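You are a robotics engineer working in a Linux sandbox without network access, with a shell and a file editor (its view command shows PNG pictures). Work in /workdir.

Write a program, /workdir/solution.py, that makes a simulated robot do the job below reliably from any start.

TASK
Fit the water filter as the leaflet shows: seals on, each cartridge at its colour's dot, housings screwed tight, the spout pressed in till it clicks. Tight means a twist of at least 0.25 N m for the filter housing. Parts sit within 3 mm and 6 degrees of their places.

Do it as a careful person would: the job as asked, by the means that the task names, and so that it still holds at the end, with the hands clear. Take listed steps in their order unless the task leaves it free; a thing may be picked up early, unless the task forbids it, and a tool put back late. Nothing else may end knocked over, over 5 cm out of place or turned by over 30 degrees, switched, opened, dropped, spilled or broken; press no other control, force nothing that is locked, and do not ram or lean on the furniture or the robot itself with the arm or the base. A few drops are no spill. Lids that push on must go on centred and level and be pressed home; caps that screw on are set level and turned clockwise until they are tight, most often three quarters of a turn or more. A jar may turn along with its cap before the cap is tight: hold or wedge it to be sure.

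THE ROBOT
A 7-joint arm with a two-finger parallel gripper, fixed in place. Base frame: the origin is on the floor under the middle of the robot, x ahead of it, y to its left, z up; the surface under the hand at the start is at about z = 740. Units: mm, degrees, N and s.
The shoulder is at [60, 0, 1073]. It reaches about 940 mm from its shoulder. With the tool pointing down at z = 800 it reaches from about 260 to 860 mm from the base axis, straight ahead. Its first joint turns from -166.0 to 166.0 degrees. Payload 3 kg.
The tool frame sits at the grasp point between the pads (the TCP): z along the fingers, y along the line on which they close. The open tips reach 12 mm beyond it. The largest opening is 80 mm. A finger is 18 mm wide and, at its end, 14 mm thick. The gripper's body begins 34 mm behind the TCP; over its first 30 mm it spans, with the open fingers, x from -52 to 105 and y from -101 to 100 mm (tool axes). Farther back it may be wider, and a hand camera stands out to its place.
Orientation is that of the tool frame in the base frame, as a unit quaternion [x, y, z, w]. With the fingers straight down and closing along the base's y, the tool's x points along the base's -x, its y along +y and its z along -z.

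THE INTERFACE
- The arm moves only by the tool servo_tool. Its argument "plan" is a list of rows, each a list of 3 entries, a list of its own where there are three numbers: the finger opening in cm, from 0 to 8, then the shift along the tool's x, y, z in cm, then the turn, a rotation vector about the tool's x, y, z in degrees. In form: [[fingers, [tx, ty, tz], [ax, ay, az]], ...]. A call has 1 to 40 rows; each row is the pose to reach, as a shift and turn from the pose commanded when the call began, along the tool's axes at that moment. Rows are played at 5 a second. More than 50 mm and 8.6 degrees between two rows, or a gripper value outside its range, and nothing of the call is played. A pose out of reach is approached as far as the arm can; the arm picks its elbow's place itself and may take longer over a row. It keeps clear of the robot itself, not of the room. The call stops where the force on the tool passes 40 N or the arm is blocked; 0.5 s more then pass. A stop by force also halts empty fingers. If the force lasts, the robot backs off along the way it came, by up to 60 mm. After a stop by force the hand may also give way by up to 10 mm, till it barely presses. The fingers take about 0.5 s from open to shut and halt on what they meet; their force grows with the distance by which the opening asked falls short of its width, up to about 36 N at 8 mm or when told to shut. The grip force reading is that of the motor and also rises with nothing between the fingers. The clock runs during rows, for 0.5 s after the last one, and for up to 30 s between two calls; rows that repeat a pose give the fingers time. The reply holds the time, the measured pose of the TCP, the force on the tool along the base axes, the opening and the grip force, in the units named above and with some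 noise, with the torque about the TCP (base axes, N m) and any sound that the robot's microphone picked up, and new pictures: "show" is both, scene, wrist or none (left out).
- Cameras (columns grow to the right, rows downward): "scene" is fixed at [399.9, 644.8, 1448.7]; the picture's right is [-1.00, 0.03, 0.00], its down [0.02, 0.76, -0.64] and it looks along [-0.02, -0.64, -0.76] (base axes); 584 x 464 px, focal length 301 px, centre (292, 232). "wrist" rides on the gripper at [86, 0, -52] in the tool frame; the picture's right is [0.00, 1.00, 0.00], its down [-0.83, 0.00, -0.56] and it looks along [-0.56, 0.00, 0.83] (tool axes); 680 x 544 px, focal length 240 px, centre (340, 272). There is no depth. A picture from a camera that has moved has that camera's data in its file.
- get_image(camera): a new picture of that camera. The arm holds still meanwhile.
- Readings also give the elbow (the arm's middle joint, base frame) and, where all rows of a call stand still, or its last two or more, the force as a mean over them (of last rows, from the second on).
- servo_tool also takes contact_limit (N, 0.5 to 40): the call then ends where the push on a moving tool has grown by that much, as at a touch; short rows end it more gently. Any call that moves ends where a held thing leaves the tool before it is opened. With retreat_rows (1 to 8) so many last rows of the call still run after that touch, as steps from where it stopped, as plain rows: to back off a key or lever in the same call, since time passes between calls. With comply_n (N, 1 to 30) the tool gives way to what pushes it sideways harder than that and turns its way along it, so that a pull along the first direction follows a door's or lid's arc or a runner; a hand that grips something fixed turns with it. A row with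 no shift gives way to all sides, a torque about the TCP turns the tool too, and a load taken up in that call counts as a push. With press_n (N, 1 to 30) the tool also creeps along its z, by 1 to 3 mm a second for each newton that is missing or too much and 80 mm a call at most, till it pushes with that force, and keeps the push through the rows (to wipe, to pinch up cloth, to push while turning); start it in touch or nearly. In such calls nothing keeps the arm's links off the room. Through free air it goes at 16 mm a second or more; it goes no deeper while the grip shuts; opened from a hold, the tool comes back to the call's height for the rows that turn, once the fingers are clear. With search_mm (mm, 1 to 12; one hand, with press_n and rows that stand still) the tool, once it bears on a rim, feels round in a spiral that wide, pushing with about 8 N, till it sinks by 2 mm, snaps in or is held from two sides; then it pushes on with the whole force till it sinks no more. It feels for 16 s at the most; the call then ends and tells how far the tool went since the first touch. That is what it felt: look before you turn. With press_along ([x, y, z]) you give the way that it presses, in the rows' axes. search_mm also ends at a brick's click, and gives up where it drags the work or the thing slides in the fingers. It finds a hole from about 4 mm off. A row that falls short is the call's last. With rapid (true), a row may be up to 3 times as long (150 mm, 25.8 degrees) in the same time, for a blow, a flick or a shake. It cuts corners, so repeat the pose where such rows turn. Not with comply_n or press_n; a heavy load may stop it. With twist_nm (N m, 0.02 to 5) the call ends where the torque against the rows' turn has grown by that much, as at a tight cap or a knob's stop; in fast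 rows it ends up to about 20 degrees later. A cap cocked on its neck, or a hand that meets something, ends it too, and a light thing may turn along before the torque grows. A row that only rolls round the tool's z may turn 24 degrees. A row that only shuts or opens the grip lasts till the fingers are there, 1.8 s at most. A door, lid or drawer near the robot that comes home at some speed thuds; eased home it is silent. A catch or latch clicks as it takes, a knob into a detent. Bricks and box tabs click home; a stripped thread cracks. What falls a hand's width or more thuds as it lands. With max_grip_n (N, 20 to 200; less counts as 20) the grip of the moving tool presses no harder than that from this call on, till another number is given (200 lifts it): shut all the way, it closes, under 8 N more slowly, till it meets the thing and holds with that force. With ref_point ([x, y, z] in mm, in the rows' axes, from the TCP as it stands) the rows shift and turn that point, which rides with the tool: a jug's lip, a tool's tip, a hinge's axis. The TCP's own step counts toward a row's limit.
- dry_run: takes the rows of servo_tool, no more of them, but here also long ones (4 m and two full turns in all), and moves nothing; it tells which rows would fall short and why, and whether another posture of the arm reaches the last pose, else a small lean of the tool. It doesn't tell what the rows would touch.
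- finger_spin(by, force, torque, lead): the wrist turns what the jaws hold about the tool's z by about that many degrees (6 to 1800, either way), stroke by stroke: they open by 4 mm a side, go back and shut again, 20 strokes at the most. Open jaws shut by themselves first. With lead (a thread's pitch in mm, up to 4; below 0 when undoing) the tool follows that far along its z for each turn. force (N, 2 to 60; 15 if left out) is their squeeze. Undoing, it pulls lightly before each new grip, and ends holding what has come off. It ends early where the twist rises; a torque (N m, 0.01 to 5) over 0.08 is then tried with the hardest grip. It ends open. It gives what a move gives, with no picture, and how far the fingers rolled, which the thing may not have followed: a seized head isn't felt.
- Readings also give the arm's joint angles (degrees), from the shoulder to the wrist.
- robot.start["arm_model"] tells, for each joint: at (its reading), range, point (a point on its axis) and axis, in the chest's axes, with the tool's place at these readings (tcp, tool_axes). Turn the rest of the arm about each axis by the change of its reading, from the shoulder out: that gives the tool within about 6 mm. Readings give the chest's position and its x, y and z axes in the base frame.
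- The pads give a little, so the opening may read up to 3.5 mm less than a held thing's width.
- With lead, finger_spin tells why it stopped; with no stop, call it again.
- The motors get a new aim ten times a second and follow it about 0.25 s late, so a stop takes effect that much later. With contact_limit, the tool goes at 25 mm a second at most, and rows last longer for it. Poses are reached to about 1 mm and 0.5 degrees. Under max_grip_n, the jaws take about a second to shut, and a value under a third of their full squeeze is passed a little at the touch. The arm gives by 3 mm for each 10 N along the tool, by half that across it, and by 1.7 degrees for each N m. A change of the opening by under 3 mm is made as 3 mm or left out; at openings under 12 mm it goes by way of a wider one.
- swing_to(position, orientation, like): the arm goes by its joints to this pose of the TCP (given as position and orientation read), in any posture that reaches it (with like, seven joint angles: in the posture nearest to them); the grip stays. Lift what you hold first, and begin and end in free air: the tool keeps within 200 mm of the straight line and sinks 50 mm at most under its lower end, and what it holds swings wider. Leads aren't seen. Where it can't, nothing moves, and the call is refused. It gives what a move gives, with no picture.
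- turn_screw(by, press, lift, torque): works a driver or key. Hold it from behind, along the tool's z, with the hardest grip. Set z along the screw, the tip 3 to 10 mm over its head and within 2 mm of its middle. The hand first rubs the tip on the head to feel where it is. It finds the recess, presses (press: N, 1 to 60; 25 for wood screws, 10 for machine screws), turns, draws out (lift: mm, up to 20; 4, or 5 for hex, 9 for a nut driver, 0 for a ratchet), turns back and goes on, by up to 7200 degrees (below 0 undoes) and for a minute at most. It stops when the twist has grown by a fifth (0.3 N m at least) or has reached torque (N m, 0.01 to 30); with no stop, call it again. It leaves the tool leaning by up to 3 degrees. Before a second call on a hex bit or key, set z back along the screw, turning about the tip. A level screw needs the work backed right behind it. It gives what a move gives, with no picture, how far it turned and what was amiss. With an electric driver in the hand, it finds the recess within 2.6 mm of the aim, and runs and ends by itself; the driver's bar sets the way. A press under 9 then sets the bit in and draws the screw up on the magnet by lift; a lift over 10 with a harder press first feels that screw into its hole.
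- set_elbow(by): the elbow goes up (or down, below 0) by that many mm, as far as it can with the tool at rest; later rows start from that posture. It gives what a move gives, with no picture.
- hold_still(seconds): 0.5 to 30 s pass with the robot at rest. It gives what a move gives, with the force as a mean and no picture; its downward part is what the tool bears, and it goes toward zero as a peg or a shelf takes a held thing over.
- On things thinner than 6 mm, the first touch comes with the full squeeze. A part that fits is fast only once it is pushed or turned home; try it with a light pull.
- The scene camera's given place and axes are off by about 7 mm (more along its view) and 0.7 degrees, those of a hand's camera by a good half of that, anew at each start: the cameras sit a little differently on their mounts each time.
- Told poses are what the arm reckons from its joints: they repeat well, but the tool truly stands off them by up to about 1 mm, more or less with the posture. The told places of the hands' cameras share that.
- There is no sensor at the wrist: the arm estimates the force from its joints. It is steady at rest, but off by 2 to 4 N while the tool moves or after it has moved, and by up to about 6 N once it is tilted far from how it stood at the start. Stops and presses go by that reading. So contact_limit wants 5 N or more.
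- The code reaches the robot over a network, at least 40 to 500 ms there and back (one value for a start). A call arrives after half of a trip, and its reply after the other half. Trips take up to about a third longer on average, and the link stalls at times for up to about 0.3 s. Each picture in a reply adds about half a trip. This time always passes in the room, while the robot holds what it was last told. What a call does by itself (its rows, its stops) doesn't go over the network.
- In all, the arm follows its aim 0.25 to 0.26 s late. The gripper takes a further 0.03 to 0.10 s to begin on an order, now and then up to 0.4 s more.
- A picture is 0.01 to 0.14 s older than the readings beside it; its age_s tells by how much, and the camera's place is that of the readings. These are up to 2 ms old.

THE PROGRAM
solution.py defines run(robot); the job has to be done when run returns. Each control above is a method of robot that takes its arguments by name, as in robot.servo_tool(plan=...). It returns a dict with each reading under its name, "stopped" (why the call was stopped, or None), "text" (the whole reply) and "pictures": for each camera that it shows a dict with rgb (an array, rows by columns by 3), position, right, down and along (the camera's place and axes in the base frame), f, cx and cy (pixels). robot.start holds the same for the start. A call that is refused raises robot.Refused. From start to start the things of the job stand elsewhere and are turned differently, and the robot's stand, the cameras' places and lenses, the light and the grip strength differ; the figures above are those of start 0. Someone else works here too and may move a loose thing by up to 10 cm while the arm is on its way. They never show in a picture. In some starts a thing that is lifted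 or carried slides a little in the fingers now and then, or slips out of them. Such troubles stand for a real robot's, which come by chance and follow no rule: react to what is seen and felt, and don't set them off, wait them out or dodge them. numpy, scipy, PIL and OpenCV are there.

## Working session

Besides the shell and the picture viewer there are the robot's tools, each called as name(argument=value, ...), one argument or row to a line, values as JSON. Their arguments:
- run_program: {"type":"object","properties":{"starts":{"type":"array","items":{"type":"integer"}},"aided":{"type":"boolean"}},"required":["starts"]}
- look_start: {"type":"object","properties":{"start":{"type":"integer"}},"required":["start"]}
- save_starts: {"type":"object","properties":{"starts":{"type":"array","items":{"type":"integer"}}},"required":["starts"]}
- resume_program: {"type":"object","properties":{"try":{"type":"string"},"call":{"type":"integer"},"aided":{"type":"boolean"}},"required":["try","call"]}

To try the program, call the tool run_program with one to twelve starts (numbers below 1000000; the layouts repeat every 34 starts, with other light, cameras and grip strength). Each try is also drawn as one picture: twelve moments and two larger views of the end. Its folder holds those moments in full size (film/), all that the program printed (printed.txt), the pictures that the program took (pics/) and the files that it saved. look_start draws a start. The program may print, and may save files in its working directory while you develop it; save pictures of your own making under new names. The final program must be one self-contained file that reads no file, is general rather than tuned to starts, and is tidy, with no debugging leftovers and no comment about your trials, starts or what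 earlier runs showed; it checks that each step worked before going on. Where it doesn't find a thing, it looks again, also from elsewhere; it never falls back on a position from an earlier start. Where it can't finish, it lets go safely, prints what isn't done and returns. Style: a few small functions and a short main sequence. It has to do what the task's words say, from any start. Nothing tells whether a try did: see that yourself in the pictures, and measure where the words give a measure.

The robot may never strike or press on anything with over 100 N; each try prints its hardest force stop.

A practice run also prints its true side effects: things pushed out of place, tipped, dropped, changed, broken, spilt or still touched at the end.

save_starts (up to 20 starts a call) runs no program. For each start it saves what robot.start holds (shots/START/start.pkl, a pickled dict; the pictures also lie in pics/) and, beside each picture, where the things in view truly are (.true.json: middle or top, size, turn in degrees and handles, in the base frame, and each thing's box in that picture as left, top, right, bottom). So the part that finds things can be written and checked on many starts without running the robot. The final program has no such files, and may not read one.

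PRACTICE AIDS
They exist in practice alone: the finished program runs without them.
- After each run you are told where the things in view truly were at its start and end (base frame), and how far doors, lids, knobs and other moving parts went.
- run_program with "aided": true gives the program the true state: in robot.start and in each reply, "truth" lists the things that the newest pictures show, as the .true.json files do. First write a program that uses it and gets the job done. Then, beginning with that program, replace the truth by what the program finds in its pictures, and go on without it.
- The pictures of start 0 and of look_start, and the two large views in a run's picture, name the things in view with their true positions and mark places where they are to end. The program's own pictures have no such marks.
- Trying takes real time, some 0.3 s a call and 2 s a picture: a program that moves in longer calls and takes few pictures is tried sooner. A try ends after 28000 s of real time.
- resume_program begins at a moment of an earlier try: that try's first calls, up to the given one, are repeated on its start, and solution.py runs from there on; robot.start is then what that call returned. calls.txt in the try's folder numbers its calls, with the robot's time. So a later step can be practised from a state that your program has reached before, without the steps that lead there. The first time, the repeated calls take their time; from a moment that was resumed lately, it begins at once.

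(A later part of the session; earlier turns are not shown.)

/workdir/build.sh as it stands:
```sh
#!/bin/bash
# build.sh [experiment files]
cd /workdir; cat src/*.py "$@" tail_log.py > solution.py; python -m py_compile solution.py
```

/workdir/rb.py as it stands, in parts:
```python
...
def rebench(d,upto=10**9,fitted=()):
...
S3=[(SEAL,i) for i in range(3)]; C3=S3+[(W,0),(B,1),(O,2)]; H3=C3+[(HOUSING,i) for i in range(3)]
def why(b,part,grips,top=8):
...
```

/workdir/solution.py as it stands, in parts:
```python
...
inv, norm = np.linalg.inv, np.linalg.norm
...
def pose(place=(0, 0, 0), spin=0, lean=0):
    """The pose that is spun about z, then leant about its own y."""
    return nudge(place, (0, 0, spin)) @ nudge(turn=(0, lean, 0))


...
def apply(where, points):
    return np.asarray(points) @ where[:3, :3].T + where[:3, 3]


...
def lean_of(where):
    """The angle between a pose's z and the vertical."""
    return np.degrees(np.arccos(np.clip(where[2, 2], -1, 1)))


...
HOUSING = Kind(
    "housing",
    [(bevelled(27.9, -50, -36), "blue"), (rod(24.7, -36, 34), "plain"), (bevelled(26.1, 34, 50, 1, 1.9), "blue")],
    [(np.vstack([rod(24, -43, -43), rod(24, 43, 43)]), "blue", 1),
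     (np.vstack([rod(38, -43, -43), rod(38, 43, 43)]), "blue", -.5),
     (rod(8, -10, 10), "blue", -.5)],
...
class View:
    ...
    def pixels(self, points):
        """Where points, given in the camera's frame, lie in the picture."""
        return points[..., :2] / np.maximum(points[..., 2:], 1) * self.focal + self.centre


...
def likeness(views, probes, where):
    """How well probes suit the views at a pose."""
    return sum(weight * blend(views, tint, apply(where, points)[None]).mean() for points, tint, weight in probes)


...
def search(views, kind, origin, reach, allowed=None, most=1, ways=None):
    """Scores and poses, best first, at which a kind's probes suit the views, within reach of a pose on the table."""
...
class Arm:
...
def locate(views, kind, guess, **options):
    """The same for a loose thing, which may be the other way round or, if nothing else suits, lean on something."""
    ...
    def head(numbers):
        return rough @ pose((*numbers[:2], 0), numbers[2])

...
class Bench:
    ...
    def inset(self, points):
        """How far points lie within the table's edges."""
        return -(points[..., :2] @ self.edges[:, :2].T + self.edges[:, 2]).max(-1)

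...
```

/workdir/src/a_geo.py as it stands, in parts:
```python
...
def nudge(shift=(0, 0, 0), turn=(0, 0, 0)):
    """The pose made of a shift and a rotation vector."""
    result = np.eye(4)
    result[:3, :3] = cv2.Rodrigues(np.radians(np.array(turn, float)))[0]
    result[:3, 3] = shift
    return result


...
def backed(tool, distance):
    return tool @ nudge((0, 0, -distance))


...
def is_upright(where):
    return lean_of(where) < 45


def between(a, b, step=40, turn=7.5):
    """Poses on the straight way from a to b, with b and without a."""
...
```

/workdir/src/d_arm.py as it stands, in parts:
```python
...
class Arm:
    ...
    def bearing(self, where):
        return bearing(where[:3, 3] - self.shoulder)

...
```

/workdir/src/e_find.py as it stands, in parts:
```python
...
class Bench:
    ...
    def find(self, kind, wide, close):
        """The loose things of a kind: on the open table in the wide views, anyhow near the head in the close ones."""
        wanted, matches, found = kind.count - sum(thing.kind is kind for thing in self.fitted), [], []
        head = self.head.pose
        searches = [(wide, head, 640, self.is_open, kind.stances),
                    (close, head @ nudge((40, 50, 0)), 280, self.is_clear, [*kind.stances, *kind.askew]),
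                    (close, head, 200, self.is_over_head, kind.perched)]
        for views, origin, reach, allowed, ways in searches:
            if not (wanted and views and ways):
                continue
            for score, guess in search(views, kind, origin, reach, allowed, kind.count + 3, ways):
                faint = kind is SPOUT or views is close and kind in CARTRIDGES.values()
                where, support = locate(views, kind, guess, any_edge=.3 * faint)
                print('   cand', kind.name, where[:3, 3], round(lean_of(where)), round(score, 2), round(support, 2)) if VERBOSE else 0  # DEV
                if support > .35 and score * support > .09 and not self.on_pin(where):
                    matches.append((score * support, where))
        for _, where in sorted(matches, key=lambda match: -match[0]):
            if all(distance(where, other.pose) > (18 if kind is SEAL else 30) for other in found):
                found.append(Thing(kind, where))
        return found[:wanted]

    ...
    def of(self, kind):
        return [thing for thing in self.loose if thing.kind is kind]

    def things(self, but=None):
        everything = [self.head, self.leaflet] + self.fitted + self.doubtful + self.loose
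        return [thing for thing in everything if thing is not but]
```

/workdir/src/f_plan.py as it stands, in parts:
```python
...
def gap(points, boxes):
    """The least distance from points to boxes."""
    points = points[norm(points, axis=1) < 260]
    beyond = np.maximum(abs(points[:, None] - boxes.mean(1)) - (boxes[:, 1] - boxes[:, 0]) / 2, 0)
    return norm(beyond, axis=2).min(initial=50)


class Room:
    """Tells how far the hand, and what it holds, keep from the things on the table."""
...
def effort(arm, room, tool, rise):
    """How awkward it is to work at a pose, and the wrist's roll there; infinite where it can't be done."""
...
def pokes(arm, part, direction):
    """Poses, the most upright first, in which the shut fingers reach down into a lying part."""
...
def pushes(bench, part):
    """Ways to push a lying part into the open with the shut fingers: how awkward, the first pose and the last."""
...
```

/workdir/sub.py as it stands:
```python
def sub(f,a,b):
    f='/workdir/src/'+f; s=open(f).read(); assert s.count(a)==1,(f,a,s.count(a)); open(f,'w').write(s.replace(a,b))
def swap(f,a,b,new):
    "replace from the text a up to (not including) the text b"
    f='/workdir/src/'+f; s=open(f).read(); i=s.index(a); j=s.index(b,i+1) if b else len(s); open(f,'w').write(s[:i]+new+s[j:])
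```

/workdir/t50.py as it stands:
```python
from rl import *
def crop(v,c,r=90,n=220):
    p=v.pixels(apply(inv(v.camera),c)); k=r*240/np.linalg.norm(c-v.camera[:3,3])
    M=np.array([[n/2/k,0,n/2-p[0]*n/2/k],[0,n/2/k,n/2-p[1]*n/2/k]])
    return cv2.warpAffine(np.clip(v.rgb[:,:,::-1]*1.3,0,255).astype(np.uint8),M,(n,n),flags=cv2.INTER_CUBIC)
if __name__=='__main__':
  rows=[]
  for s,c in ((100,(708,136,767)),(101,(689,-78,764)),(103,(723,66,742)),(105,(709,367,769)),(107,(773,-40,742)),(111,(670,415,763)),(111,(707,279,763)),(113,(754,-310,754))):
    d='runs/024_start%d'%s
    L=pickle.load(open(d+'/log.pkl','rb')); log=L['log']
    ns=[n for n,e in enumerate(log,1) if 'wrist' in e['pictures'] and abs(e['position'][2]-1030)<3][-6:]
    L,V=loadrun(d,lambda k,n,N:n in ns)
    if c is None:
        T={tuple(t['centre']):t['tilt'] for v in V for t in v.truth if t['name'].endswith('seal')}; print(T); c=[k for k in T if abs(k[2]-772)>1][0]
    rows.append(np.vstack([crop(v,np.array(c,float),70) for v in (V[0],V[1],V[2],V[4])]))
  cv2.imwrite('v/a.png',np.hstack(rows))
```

```bash
cd /workdir && for s in 151 153; do echo == $s; grep -n -B7 -A3 'A try failed: stopped' runs/037_start$s/dbg.txt | cut -c1-330 | grep -v 'spout in'; done; grep -n 'force' runs/037_start153/dbg.txt | cut -c1-200 | head
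```

```text
== 151
98-   inspect black cartridge [0.11 0.48 0.24] 0.0 0.88 
99-[249] orange cartridge
100-   choose ora 0 0/0/46 0/0/39
101-   support 0.85
102-   take orange cartridge [485.86 131.32 775.  ] moved [-0.18  0.39  0.  ] 
103-   carry at 935
104-   #264 servo_tool [486.2 131.9 843.6] 15.9 stopped in row 1: the held thing left the tool; the commanded pose is now the measured one 
105:A try failed: stopped in row 1: the held thing left the tool; the commanded pose is now the measured one
108-   loose [('sea', -82, 95, 0, 0), ('spo', 179, 103, 0, 0), ('hou', 413, -20, 50, 0), ('hou', 459, -237, 50, 0), ('hou', 307, -141, 50, 0), ('ora', -143, -150, 35, 0), ('spo', 179, 103, 7, 1)]
109-[305] orange cartridge
110-   inspect orange cartridge [-0.23 -0.27 -4.9 ] 0.3 0.08 
111-   choose ora 0 0/0/46 0/0/39
112-   support 0.84
113-   take orange cartridge [487.86 131.95 775.  ] moved [-0.58  0.32  0.  ] 
114-   carry at 935
115-   #318 servo_tool [495.1 124.8 935.4] 19.5 stopped in row 4: the held thing left the tool; the commanded pose is now the measured one 
116:A try failed: stopped in row 4: the held thing left the tool; the commanded pose is now the measured one
117-   #321 servo_tool [495.1 124.7 935.3] 26.0 None thud, thud
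== 153
106-   lowered [-0.21 -1.42 -0.44] [-0.2, -3.0, -2.1] 
107-   inspect black cartridge [-0.48 -0.48 -9.07] 0.6 0.21 
108-   choose bla 0 0/0/54 0/0/47
109-   support 0.89
110-   take black cartridge [495.69 203.03 775.  ] moved [ 0.37 -0.06  0.  ] 
111-   carry at 860
112-   #321 servo_tool [495.2 203.  838.5] 0.6 stopped in row 1: the held thing left the tool; the commanded pose is now the measured one 
113:A try failed: stopped in row 1: the held thing left the tool; the commanded pose is now the measured one
116-   loose [('sea', -60, 121, 0, 0), ('spo', 147, 116, 0, 0), ('hou', 479, -38, 50, 0), ('hou', 312, -117, 50, 0), ('hou', 466, -198, 50, 0), ('whi', -265, 84, 35, 0), ('bla', -66, -187, 35, 0), ('ora', -287, -80, 35, 0), ('spo', 147, 116, 7, 1)]
--
158-[466] housing
159-   inspect housing [ 0.29 -0.42 -0.55] 0.3 0.26 
160-   choose hou 0 0/0/53 0/0/47
161-   support 0.83
162-   take housing [ 489.06 -327.22  790.  ] moved [-0.76 -0.36  0.  ] 
163-   carry at 950
164-   #481 servo_tool [ 570.4 -241.7  954. ] 0.0 stopped in row 5: the held thing left the tool; the commanded pose is now the measured one thud
165:A try failed: stopped in row 5: the held thing left the tool; the commanded pose is now the measured one
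168-   loose [('sea', -59, 121, 0, 0), ('spo', 148, 116, 0, 0), ('hou', 393, -206, 27, 91), ('hou', 479, -38, 50, 0), ('spo', 148, 116, 7, 1)]
9:   #45 servo_tool [698.9 202.1 798.2] 5.3 stopped in row 11: the force on the tool changed by as much as was asked; the commanded po 
17:   #64 servo_tool [669.3 155.2 798.4] 5.3 stopped in row 11: the force on the tool changed by as much as was asked; the commanded po 
22:   #89 servo_tool [697.8 132.7 798.3] 62.0 stopped in row 4: the force on the tool passed its limit at 40 N (the readings are from af 
31:   #107 servo_tool [496.  203.  800.1] 34.7 stopped in row 10: the force on the tool changed by as much as was asked; the commanded po 
37:   #120 servo_tool [665.6  64.6 798.3] 5.3 stopped in row 11: the force on the tool changed by as much as was asked; the commanded po 
52:   #159 servo_tool [ 537.2 -223.5  768.8] 54.9 stopped in row 13: the force on the tool changed by as much as was asked; the commanded po 
67:   #220 servo_tool [ 490.1 -327.4  830.3] 52.1 stopped in row 13: the force on the tool changed by as much as was asked; the commanded po 
79:   #242 servo_tool [479.5 -83.  768.4] 54.9 stopped in row 13: the force on the tool changed by as much as was asked; the commanded po 
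86:   #264 servo_tool [ 571.6 -173.1  829.5] 52.1 stopped in row 13: the force on the tool changed by as much as was asked; the commanded po 
98:   #285 servo_tool [ 685.1 -302.5  765.6] 51.8 stopped in row 13: the force on the tool changed by as much as was asked; the commanded po 
```

View /workdir/runs/037_start151/film.png

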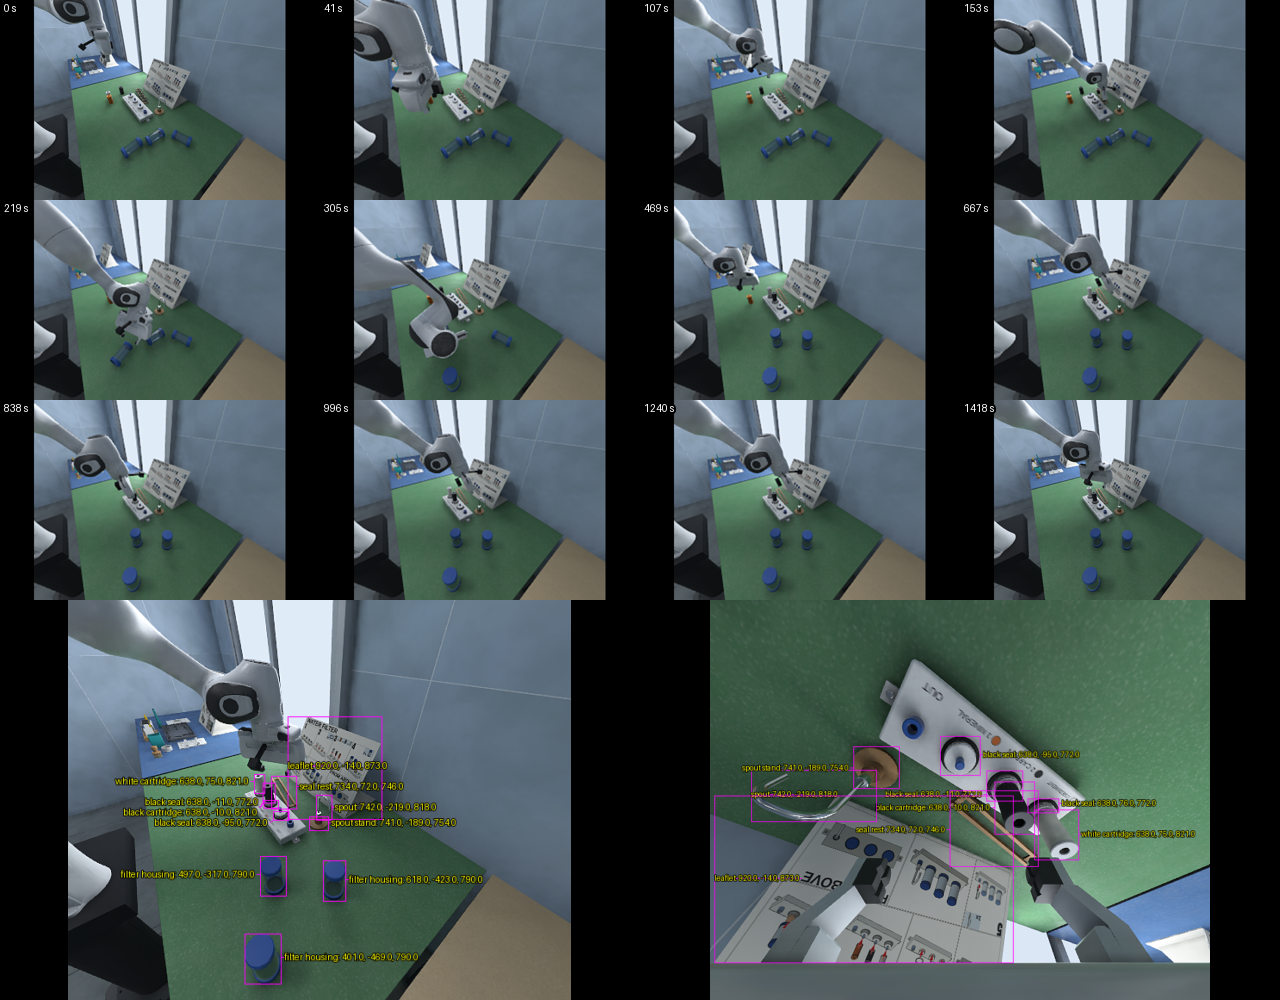

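```bash
cd /workdir && sed -n '10,42p;99,112p' runs/037_start153/dbg.txt | cut -c1-200 | grep -v 'spout in' | sed 's/stopped in row/row/; s/the force on the tool changed by as much.*/touch/'; echo == 155; grep -B3 -A4 'A try failed' runs/037_start155/dbg.txt | grep -v 'spout in' | cut -c1-330| sed 's/stopped in row/row/; s/the force on the tool changed by as much.*/touch/'
```

```text
   lowered [ 0.77  0.01 -1.3 ] [1.3, -2.1, 1.0] 
   inspect seal [ 0.64 -0.36  1.14] 2.4 0.88 
[49] seal
   choose sea 1 0/0/24 0/0/34
   support 0.84
   take seal [809.59 118.3  754.  ] moved [0.11 1.02 0.  ] 
   carry at 740
   #64 servo_tool [669.3 155.2 798.4] 5.3 row 11: touch
   lowered [ 0.25 -0.14 -1.4 ] [-0.2, -1.0, 0.6] 
   inspect seal [-0.44 -0.36  8.38] 15.6 1.0 
   pushed [0.05 6.96 2.1 ] [-3.1, -3.6, 9.4]
   inspect seal [ 0.25 -0.82  8.17] 14.3 0.95 
   #89 servo_tool [697.8 132.7 798.3] 62.0 row 4: the force on the tool passed its limit at 40 N (the readings are from af 
   pushed [-0.18 12.22 12.3 ] [1.8, -0.7, 1.6]
   inspect seal [ 0.78 -0.76  0.77] 3.9 0.86 
[92] seal
   choose bla 0 0/0/49 0/0/50
   support 0.87
   take black cartridge [739.21 287.2  775.  ] moved [ 0.8  -0.36  0.  ] 
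   carry at 860
   held [-0.32  0.31  0.33 -0.16  0.18 -0.2 ] 0.95 0.94 
   #107 servo_tool [496.  203.  800.1] 34.7 row 10: touch
   lowered [ 0.6   0.77 -0.43] [0.8, -1.1, 1.0] 
   choose sea 2 0/0/58 0/0/57
   support 0.9
   take seal [807.71 278.08 754.  ] moved [0.62 0.9  0.  ] 
   carry at 740
   #120 servo_tool [665.6  64.6 798.3] 5.3 row 11: touch
   lowered [ 0.12 -0.44 -1.1 ] [1.7, -1.6, 0.4] 
   inspect seal [-0.42 -0.24  8.36] 16.9 1.0 
   pushed [0.53 7.53 0.3 ] [-4.2, -0.3, 9.5]
   inspect seal [ 0.8  -0.92  0.67] 4.1 0.77 
[138] white cartridge
   lowered [0.07 0.46 0.3 ] [0.5, -1.4, -0.7] 
   choose hou 53 36/0/67 54/0/105
   support 0.86
   take housing [ 657.77 -330.03  767.2 ] moved [ 2.2  -1.48  0.  ] 
   carry at 740
   held [ 1.15  0.23  0.64  0.25 -0.05 -0.78] 0.68 0.64 
   #303 servo_tool [ 649.8 -340.3  829.8] 52.1 row 13: touch
   lowered [-0.21 -1.42 -0.44] [-0.2, -3.0, -2.1] 
   inspect black cartridge [-0.48 -0.48 -9.07] 0.6 0.21 
   choose bla 0 0/0/54 0/0/47
   support 0.89
   take black cartridge [495.69 203.03 775.  ] moved [ 0.37 -0.06  0.  ] 
   carry at 860
   #321 servo_tool [495.2 203.  838.5] 0.6 row 1: the held thing left the tool; the commanded pose is now the measured one 
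== 155
   take orange cartridge [546.75 264.6  775.  ] moved [1.03 0.05 0.  ] 
   carry at 935
   #211 servo_tool [547.  264.4 839.5] 14.1 row 1: the held thing left the tool; the commanded pose is now the measured one 
A try failed: row 1: the held thing left the tool; the commanded pose is now the measured one
   loose [('sea', -42, 116, 0, 0), ('spo', 164, 97, 0, 0), ('hou', 299, 97, 50, 0), ('hou', 411, -107, 50, 0), ('ora', -75, -91, 35, 0), ('spo', 164, 97, 7, 1)]
[252] orange cartridge
--
   inspect housing [-0.16 -0.69  0.46] 0.5 0.81 
[334] housing
   inspect housing [ 0.06  0.35 -3.85] 0.7 0.29 
A try failed: no housing was found
   loose [('sea', -43, 116, 0, 0), ('spo', 164, 98, 0, 0), ('spo', 164, 98, 7, 1)]
[378] housing
   inspect housing [-0.06  0.52 -6.09] 0.9 0.3 
A try failed: no housing was found
   loose [('sea', -42, 116, 0, 0), ('spo', 164, 97, 0, 0), ('hou', 502, -239, 50, 0), ('spo', 164, 97, 7, 1)]
[420] housing
--
   support 0.81
   take housing [ 398.33 -311.63  790.  ] moved [-0.47  0.13  0.  ] 
   #435 servo_tool [ 398.4 -311.5  918.9] 0.0 row 3: the held thing left the tool; the commanded pose is now the measured one 
A try failed: row 3: the held thing left the tool; the commanded pose is now the measured one
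   loose [('sea', -42, 116, 0, 0), ('spo', 164, 97, 0, 0), ('hou', 501, -240, 50, 0), ('spo', 164, 97, 7, 1)]
[475] housing
```

```bash
cd /workdir && echo == 160; grep -n -B3 -A4 'A try failed' runs/037_start160/dbg.txt | grep -v 'spout in' | cut -c1-380| sed 's/stopped in row/row/; s/the force on the tool changed by as much.*/touch/'; grep -h 'spout in filter head' runs/037_start*/dbg.txt | awk '$6<0.5' | tr '\n' ';'
```

```text
== 160
44-   lowered [-0.12 -0.27 -0.67] [-1.2, 0.3, 3.4] 
45-   choose hou 58 36/0/65 54/0/146
46-   choose hou 78 36/0/66 54/0/146
47:A try failed: there is no way to take the housing
50-   loose [('sea', -115, 88, 0, 0), ('spo', 195, 133, 0, 0), ('hou', 229, 37, 27, 91), ('hou', 486, 34, 50, 0), ('hou', 436, -120, 50, 0), ('whi', -270, -152, 35, 0), ('bla', -287, 8, 35, 0), ('ora', -182, -74, 35, 0), ('spo', 195, 133, 7, 1)]
51-[182] black cartridge
52-   choose hou 58 36/0/65 54/0/146
53-   choose hou 78 36/0/66 54/0/146
54:A try failed: there is no way to take the housing
57-   loose [('sea', -116, 88, 0, 0), ('spo', 195, 133, 0, 0), ('hou', 229, 38, 27, 91), ('hou', 486, 34, 50, 0), ('hou', 437, -119, 50, 0), ('whi', -270, -152, 35, 0), ('bla', -287, 7, 35, 0), ('ora', -182, -74, 35, 0), ('spo', 195, 133, 7, 1)]
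58-[220] orange cartridge
   spout in filter head 0.62 0.0 ;   spout in filter head 0.63 0.01 ;   spout in filter head 0.66 0.01 ;   spout in filter head 0.65 0.0 ;   spout in filter head 0.65 0.0 ;   spout in filter head 0.61 0.0 ;   spout in filter head 0.63 0.0 ;   spout in filter head 0.64 0.0 ;   spout in filter head 0.66 0.0 ;   spout in filter head 0.66 0.0 ;   spout in filter head 0.55 0.01 ;
```

```bash
cd /workdir && sed -n '24,44p;58,80p' runs/037_start160/dbg.txt | grep -v 'spout in' | cut -c1-300| sed 's/stopped in row/row/; s/the force on the tool changed by as much.*/touch/'; sed -n 1,4p runs/037_start160/dbg.txt | cut -c1-400; export OMP_NUM_THREADS=1 OPENBLAS_NUM_THREADS=1; cat > t91.py <<'E'
from rb import *
import solution
b=rebench('runs/037_start155',upto=420-45,fitted=C3+[(HOUSING,0),(HOUSING,1)])
P=builtins.print
g=pose((398.3,-311.6,790))
P('inset',b.inset(g[:3,3]),'like',likeness(b.wide,HOUSING.probes,g),locate(b.wide,HOUSING,g)[1])
for v in b.wide: P(v.n, v.pixels(apply(inv(v.camera),g[:3,3])).round(), round(likeness([v],HOUSING.probes,g),2), locate([v],HOUSING,g)[1])
for s,w in search(b.wide,HOUSING,b.head.pose,640,b.is_open,6): P(round(s,2),w[:3,3].round(),round(lean_of(w)),round(locate(b.wide,HOUSING,w)[1],2))
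ims=[v.rgb.astype(np.uint8) for v in b.wide]
cv2.imwrite('o.png',cv2.resize(cv2.cvtColor(np.vstack([np.hstack(ims[:3]),np.hstack(ims[3:])]),cv2.COLOR_RGB2BGR),None,fx=.75,fy=.75))
E
timeout 500 python t91.py | tail -13
```

```text
   carry at 740
   #80 servo_tool [651.7  85.2 797.6] 5.4 row 11: touch
   lowered [ 0.2   0.17 -1.7 ] [-2.1, -1.1, 2.2] 
   inspect seal [ 1.6  -1.94  9.39] 19.2 1.0 
   pushed [ 0.48 10.45 11.1 ] [-4.0, -7.3, 10.1]
   inspect seal [-0.68  0.61  0.53] 3.9 0.8 
[98] white cartridge
   choose hou 66 36/0/94 54/0/118
   support 0.82
   take housing [483.28 -92.55 767.2 ] moved [-1.04  1.45  0.  ] 
   carry at 740
   held [ 1.34  0.12  0.44  0.24 -0.11  0.02] 0.71 0.72 
   #119 servo_tool [ 517.1 -247.2  829.9] 52.2 row 13: touch
   lowered [-0.05  0.08 -0.56] [-1.7, -0.3, 0.0] 
   choose hou 56 46/0/286 45/0/101
   support 0.8
   take housing [ 674.41 -248.98  767.2 ] moved [-0.55 -2.15  0.  ] 
   carry at 740
   held [ 1.33  0.02  1.56  0.08 -0.16  0.09] 0.67 0.67 
   #139 servo_tool [ 671.8 -296.8  830.8] 52.2 row 13: touch
   lowered [-0.12 -0.27 -0.67] [-1.2, 0.3, 3.4] 
[220] orange cartridge
   choose hou 58 36/0/65 54/0/146
   choose hou 78 36/0/66 54/0/146
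   push -36.887665690411524 [670.58   9.55 786.  ] [676.36 -56.2  786.  ] 180.0
   loose [('sea', -115, 88, 0, 0), ('spo', 195, 133, 0, 0), ('hou', 284, 44, 27, 91), ('hou', 486, 34, 50, 0), ('hou', 436, -120, 50, 0), ('whi', -270, -152, 35, 0), ('bla', -287, 8, 35, 0), ('ora', -182, -74, 35, 0), ('spo', 195, 133, 7, 1)]
   choose hou 56 36/0/65 54/0/148
   choose hou 102 36/0/66 54/0/148
   choose hou 4 1/0/17 1/0/70
   support 0.8
   take housing [681.74 -93.52 767.2 ] moved [-0.3  -0.25  0.  ] 
   carry at 740
   held [ 0.08  0.1   0.61  0.08 -0.33  0.51] 0.81 0.83 
   #278 servo_tool [470.4 -91.5 767.6] 49.6 row 12: touch
   lowered [ 0.34 -0.31 -0.41] [-0.5, -0.6, 0.7] 
   choose hou 55 36/0/65 54/0/128
   support 0.75
   take housing [470.55 -90.5  767.2 ] moved [0.55 0.6  0.  ] 
   carry at 740
   held [ 0.84  0.69  0.98  0.14 -0.43 -0.23] 0.84 0.84 
   #302 servo_tool [449.2 161.4 829.7] 51.8 row 13: touch
   lowered [ 0.53  0.38 -0.38] [-3.7, -0.8, -0.9] 
calib [ 3.81 -1.18  0.25  0.01  0.35 -3.98  0.35 -0.17 -0.4 ] 0.87
   spout in spout stand 0.83 0.0 
   loose [('sea', -116, 88, 0, 0), ('spo', 195, 133, 0, 0), ('sea', -37, 104, 14, 0), ('sea', -194, 71, 14, 0), ('sea', -115, 88, 14, 0), ('hou', 284, -154, 27, 91), ('hou', 229, 37, 27, 91), ('hou', 437, 37, 27, 91), ('whi', -270, -152, 35, 0), ('bla', -287, 8, 35, 0), ('ora', -183, -74, 35, 0), ('spo', 195, 133, 7, 1)]
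[29] seal
inset 128.08287378208357 like 0.3279037 0.8321678321678322
344 [553. 569.] 0.0 0.0
346 [552. 501.] 0.0 0.0
348 [463. 421.] 0.01 0.13333333333333333
350 [141. 132.] 0.33 0.8071428571428572
352 [-316. -218.] 0.0 0.0
354 [-2171. -2196.] 0.0 0.0
0.4 [ 402. -306.  767.] 91 0.21
0.39 [ 350. -410.  767.] 91 0.2
0.39 [ 410. -418.  767.] 91 0.2
0.38 [ 358. -314.  767.] 91 0.08
0.38 [ 430. -318.  767.] 91 0.12
0.38 [ 378. -422.  767.] 91 0.17
```

View /workdir/o.png

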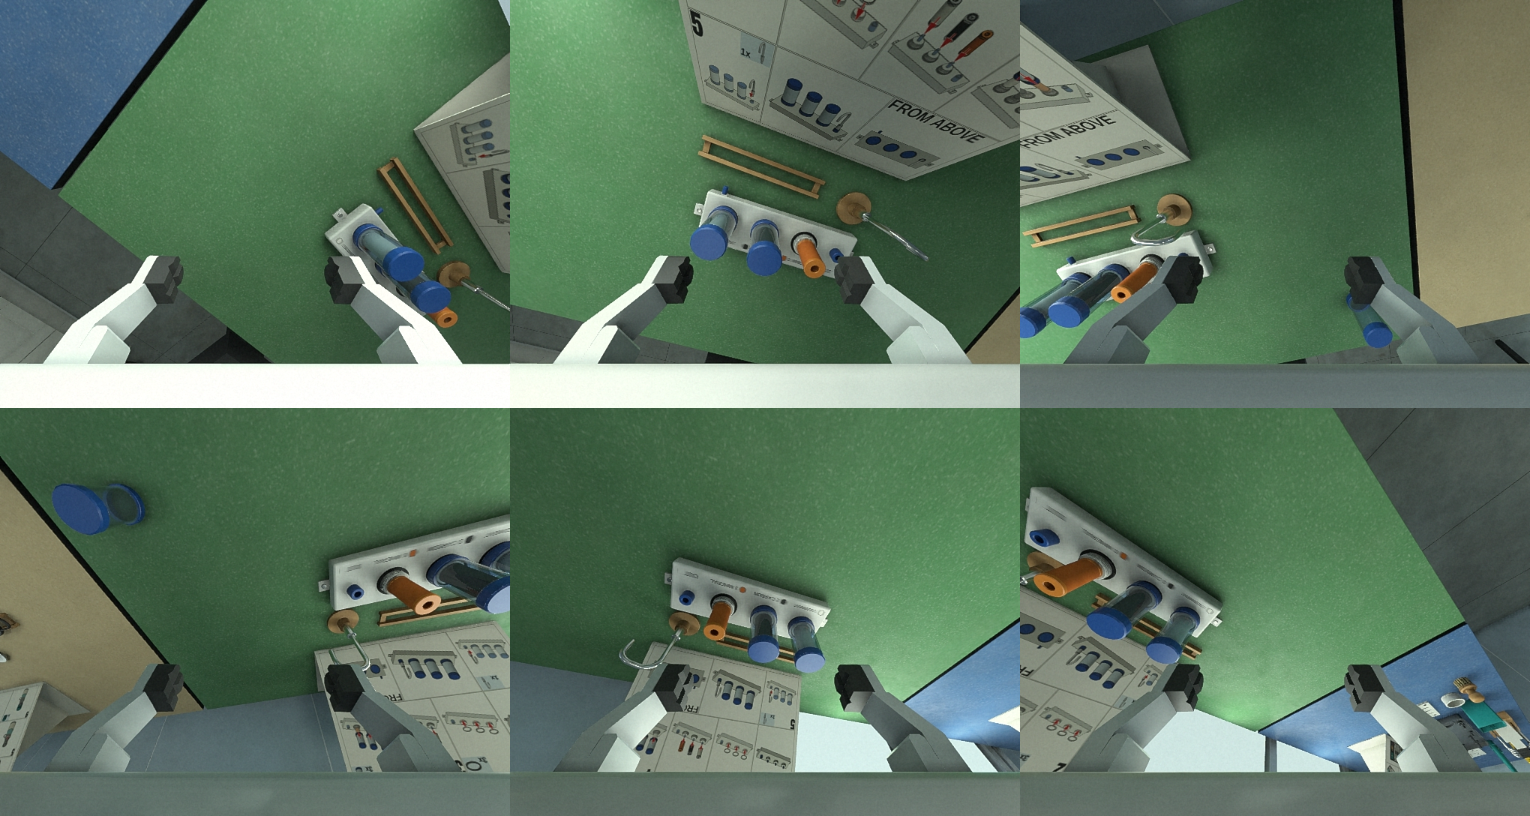

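```bash
cd /workdir && export OMP_NUM_THREADS=1 OPENBLAS_NUM_THREADS=1 && python - <<'E'
from sub import *
sub('e_find.py','''        searches = [(wide, head, 640, self.is_open, kind.stances),
''','''        searches = [(wide, head, 640, self.is_open, [way for way in kind.stances if is_upright(way)]),
                    (wide, head, 640, self.is_open, [way for way in kind.stances if not is_upright(way)]),
''')
E
./build.sh; grep -h -A12 '^\[.*white cartridge' runs/031_start126/dbg.txt | head -5 | cut -c1-200; grep -h 'push \|no way' runs/0{29,31,33,37}_start*/dbg.txt | cut -c1-120; cat > t92.py <<'E'
from rb import *
b=rebench('runs/037_start160',upto=182,fitted=S3)
P=builtins.print; arm=b.arm
part=[h for h in b.of(HOUSING) if not is_upright(h.pose)][0]
P(apply(inv(b.head.pose),part.pose[:3,3]),bearing((inv(b.head.pose)@part.pose)[:3,2]))
why(b,part,HOUSING.grips,5)
points, before, after = part.points(), Room(b.things(), 0), Room(b.things(but=part), 0)
crowd = cKDTree(after.all[:, :2])
for direction in bearing(part.pose[:3, 2]) + np.arange(0, 360, 45):
    way = pose(spin=direction)[:3, 0]
    sp=[round(min(crowd.query((points+way*g)[:, :2])[0].min(), b.inset(points+way*g).min()),1) for g in (0,20,40,60,80)]
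    P(round(direction-bearing(b.head.pose[:3,0]))%360,sp)
P(len(list(pushes(b,part))))
v=b.close[2]; cv2.imwrite('o.png',cv2.cvtColor(np.hstack([b.close[2].rgb,b.close[3].rgb]).astype(np.uint8),cv2.COLOR_RGB2BGR))
E
timeout 500 python t92.py | tail -16 | cut -c1-300
```

```text
[97] white cartridge
   choose hou 66 36/0/94 54/0/118
   support 0.84
   take housing [483.97 -93.42 767.2 ] moved [-0.69  0.54  0.  ] T[ 0.  -0.6 -0.2] tilt 91/91
   #109 servo_tool [486.2 -54.  855.8] 0.0 stopped in row 3: the held thing left the tool; the commanded pose is now the measured one 
A try failed: there is no way to take the white cartridge
A try failed: there is no way to take the white cartridge
A try failed: there is no way to take the white cartridge
A try failed: there is no way to take the white cartridge
A try failed: there is no way to take the white cartridge
A try failed: there is no way to take the white cartridge
A try failed: there is no way to take the spout
A try failed: there is no way to take the spout
A try failed: there is no way to take the spout
A try failed: there is no way to take the spout
A try failed: there is no way to take the spout
A try failed: there is no way to take the spout
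A try failed: there is no way to take the spout
A try failed: there is no way to take the spout
A try failed: there is no way to take the spout
A try failed: there is no way to take the spout
A try failed: there is no way to take the spout
   push -14.01125795183259 [667.73   9.26 789.8 ] [673.56 -56.48 789.8 ] 165.00000000000003
   push -102.0 [582.78  50.31 786.  ] [519.39  31.92 786.  ] 180.0
   push -102.0 [ 542.24 -272.65  786.  ] [ 486.09 -237.96  786.  ] 180.0
A try failed: there is no way to take the housing
A try failed: there is no way to take the housing
   push -36.887665690411524 [670.58   9.55 786.  ] [676.36 -56.2  786.  ] 180.0
   loose [('sea', -115, 88, 0, 0), ('spo', 195, 133, 0, 0), ('hou', 229, 37, 27, 91), ('hou', 486, 34, 50, 0), ('hou', 436, -120, 50, 0), ('whi', -270, -152, 35, 0), ('bla', -287, 8, 35, 0), ('ora', -182, -74, 35, 0), ('spo', 195, 133, 7, 1)]
[228.56  37.49  27.2 ] 95.10262438743766
([0, 0, 0, 0, 19, 0], [0.0, 0.0, 39.0], 16, 8, [True, True, True])
([0, 0, 0, 0, 34, 0], [0.0, 0.0, 39.0], 1, 8, [True, True, True])
([0, 0, 0, 0, 34, 0], [0.0, 0.0, 39.0], 1, 188, [True, True, True])
([0, 0, 0, 0, 19, 0], [0.0, 0.0, 39.0], 16, 188, [True, True, True])
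([0, 10, 23, 25, 50, 23], [0.0, 0.0, 0.0], 1, 9, [True, True, True])
95 [np.float64(13.4), np.float64(0.6), np.float64(0.1), np.float64(0.0), np.float64(0.1)]
140 [np.float64(13.4), np.float64(0.2), np.float64(0.2), np.float64(0.3), np.float64(0.0)]
185 [np.float64(13.4), np.float64(0.5), np.float64(0.1), np.float64(0.1), np.float64(0.1)]
230 [np.float64(13.4), np.float64(2.0), np.float64(0.3), np.float64(0.2), np.float64(0.1)]
275 [np.float64(13.4), np.float64(13.7), np.float64(12.9), np.float64(15.0), np.float64(16.4)]
320 [np.float64(13.4), np.float64(28.3), np.float64(41.1), np.float64(55.3), np.float64(70.8)]
5 [np.float64(13.4), np.float64(17.9), np.float64(26.5), np.float64(26.8), np.float64(32.7)]
50 [np.float64(13.4), np.float64(2.8), np.float64(0.1), np.float64(0.1), np.float64(0.1)]
0
```

View /workdir/o.png

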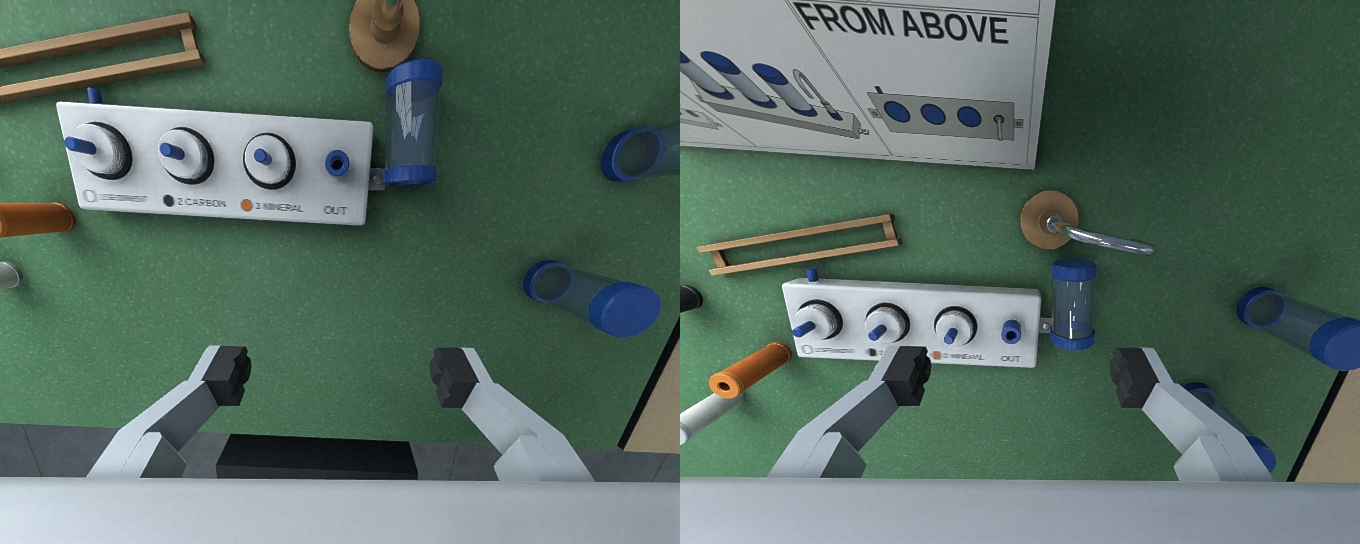

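```bash
cd /workdir && export OMP_NUM_THREADS=1 OPENBLAS_NUM_THREADS=1 && cat > t93.py <<'E'
from rb import *
b=rebench('runs/037_start160',upto=182,fitted=S3)
P=builtins.print; arm=b.arm
part=[h for h in b.of(HOUSING) if not is_upright(h.pose)][0]
points, before, after = part.points(), Room(b.things(), 0), Room(b.things(but=part), 0)
direction=bearing(part.pose[:3, 2])+270
way = pose(spin=direction)[:3, 0]
out=[]
for poke in pokes(arm,part,direction):
    line = [nudge(-way * back) @ poke for back in range(-30, 100, 3)]
    gaps = [gap(apply(inv(tool), points), after.boxes) for tool in line]
    first = next((line[k] for k in range(np.argmin(gaps), len(line)) if gaps[k] > 6), poke)
    last = nudge(way * 66) @ first
    a=[round(after(row)) for row in between(first, last, 15)]
    f=[round(before(t),1) for t in (first,backed(first,25),backed(first,50),backed(first,75))]
    out.append((min(a+f),a,f,round(180-lean_of(first)),round(bearing(first[:3,1])-direction)%360,round(first[2,3]),effort(arm, before, first, 40)[0] , effort(arm, after, last, 40)[0]))
for o in sorted(out,key=lambda o:-o[0])[:10]: P(*[np.round(x,1) for x in o])
E
timeout 500 python t93.py | tail -10 | cut -c1-300
```

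```text
5.2 [ 7 11 14 14 14] [ 5.2 15.5 31.  50. ] 30 90 791 69.2 32.9
5.2 [ 7 11 14 14 14] [ 5.2 15.5 31.  50. ] 30 270 791 69.2 32.9
4.9 [10 15 16 16 16] [ 4.9 17.1 33.6 50. ] 30 139 793 70.4 24.7
4.9 [10 15 22 32 35] [ 4.9 17.1 33.6 50. ] 30 319 793 70.4 23.9
4.7 [ 7 10 17 29 37] [ 4.7 16.2 38.4 50. ] 15 181 790 45.2 0.0
4.6 [ 8 11 17 26 26] [ 4.6 21.  29.1 30.4] 15 180 789 45.8 0.0
4.6 [7 7 8 8 8] [ 4.6 10.  10.  10. ] 15 179 790 45.5 31.4
4.6 [ 5  8 18 16 10] [ 4.6 21.4 37.9 50. ] 15 134 790 45.5 25.1
4.2 [ 8 11 19 25 17] [ 4.2 19.6 37.1 50. ] 15 136 790 49.4 0.9
4.1 [ 6 11 16 18 12] [ 4.1 20.  37.5 50. ] 15 135 789 47.8 17.9
```

```bash
cd /workdir && cat plan.py; cat x_cfg.py x_drop.py
```

```text
"""dev: dry planning on all layouts.  plan.py steps [starts]"""
from rl import *
import io,contextlib
from functools import partial
LAY=pickle.load(open('lay.pkl','rb')); KINDS={k.name:k for k in (REST,STAND,SEAL,HOUSING,SPOUT,*CARTRIDGES.values())}
def bench_of(i):
    D=LAY[i]; b=Bench.__new__(Bench); b.head=Thing(HEAD,D['head']); b.leaflet=Thing(LEAFLET,D['leaflet']); b.dots=('white','black','orange'); b.edges=D['edges']
    b.fitted=[]; b.held=None; b.mishap=False; b.misses=[]; b.doubtful=[]; b.loose=[Thing(KINDS[n],w.copy()) for n,w in D['things']]
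    for rest, seal in product(b.of(REST), b.of(SEAL)):
        seal.pose = pose(seal.pose[:3, 3], bearing(rest.pose[:3, 0]) + np.copysign(90, (inv(rest.pose) @ seal.pose)[0, 3]))
    class R: start=D['start']
    b.arm=Arm(R); return b
import re
def dry(i,which):
    b=bench_of(i); t0=time.time(); out=['%d'%i]; G=globals(); f=io.StringIO()
    def take_(bench,part,grip):
        choose(bench,part,part.pose,[GOAL[0]]) if 0 else 0
        out.append(f.getvalue().splitlines()[-1].split('choose ')[1]); bench.loose.remove(part); return True
    def push_(bench,parts):
        ways=[(w,part) for part in parts if not is_upright(part.pose) for w in pushes(bench,part)]
        if ways:
            (c,a,z),part=min(ways,key=lambda w:w[0][0]); part.pose=nudge((z-a)[:3,3]*60/66)@part.pose
            out.append('PUSH %d h%d t%d'%(c,a[2,3]-TABLE,180-lean_of(a)))
        return bool(ways)
    B=bring.__globals__; B.update(take=take_,lower=lambda *a:0,release=lambda *a:0,push_clear=push_)
    with contextlib.redirect_stdout(f):
      for k,st in enumerate(steps(b)):
        todo=[(kk,s) for p,kk,s in st]; n=0
        while todo and n<5:
            n+=1; kind,seat=todo.pop(0)
            if str(k) not in which: b.loose.remove(b.of(kind)[0]); b.fitted.append(Thing(kind,seat)); continue
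            goals=[seat] if kind is SPOUT else spun(raised(seat,{SEAL:17,HOUSING:6}.get(kind,0)))
            try:
                if k==1 and n==1: bring(b,HOUSING)
                bring(b,kind,goals); b.fitted.append(Thing(kind,seat))
            except Trouble as t: out.append('!!'+str(t)[:16]); todo.append((kind,seat))
    return re.sub(r' \d+/\d+/\d+ \d+/\d+/\d+','',' |'.join(out))+' %.0fs'%(time.time()-t0)
if __name__=='__main__':
    from multiprocessing import Pool
    ids=[int(a) for a in sys.argv[2:]] or range(34)
    with Pool(2) as p:
        for o in p.imap(partial(dry,which=sys.argv[1]),ids): print(o,flush=True)
DROP_KIND = lambda kind: kind in CARTRIDGES.values()
DROP_MAX, DROP_FROM, DROP_ALL, DROP_STEPS = 3, .05, False, (1,)
ATTEMPTS = (0, 0, 8, -8, 16, -16, 0)

# dev only: lets go of things in mid-carry, to try the recovery
import os as _os
_carry = carry
_DROP = dict(n=0, last=False)
def carry(bench, goal):
    arm, kind = bench.arm, bench.held.kind
    rng = _DROP.setdefault('rng', np.random.default_rng(int(abs(bench.head.pose[0, 3] * 1000))))
    if not (DROP_KIND(kind) and _DROP['n'] < DROP_MAX and not _DROP['last'] and (DROP_ALL or not bench.is_open(goal[:3, 3]))):
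        _DROP['last'] = False
        return _carry(bench, goal)
    move = arm.move
    def dropping(*goals):
        rows = [row for a, b in zip((arm.tool, *goals), goals) for row in between(a, b)]
        k = int(rng.integers(int(len(rows) * DROP_FROM), len(rows)))
        if k > 12: move(*rows[:k - 3]); rows = rows[k - 3:]; k = 3
        ways = [inv(arm.tool) @ g for g in rows[:k + 3]]
        arm.call('servo_tool', plan=[[0 if i < k else min(8, arm.width / 10 + 1.2), (w[:3, 3] / 10).tolist(), turn_of(w).tolist()] for i, w in enumerate(ways)])
        arm.opening = min(80, arm.width + 4); bench.held = None
        arm.play([arm.tool] * 8)
        _DROP['n'] += 1; _DROP['last'] = True
        T = [t for t in arm.reply['truth'] if t['name'].endswith(kind.name)]
        print('   DROPPED', [(tuple(int(x) for x in apply(inv(bench.head.pose), t['centre'])), t['tilt']) for t in T])
        raise Trouble('dropped')
    arm.move = dropping
    try: _carry(bench, goal)
    finally: del arm.move
_print = print
def experiment(robot):
    arm = Arm(robot); bench = survey(arm)
    _STATE.update(head=bench.head.pose, mount=arm.mount)
    try:
        for k, jobs in enumerate(steps(bench)):
            if k in DROP_STEPS: work_through(bench, jobs)
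        print('all done; drops', _DROP['n'])
    except Trouble as t: print('FAILED', t)
```

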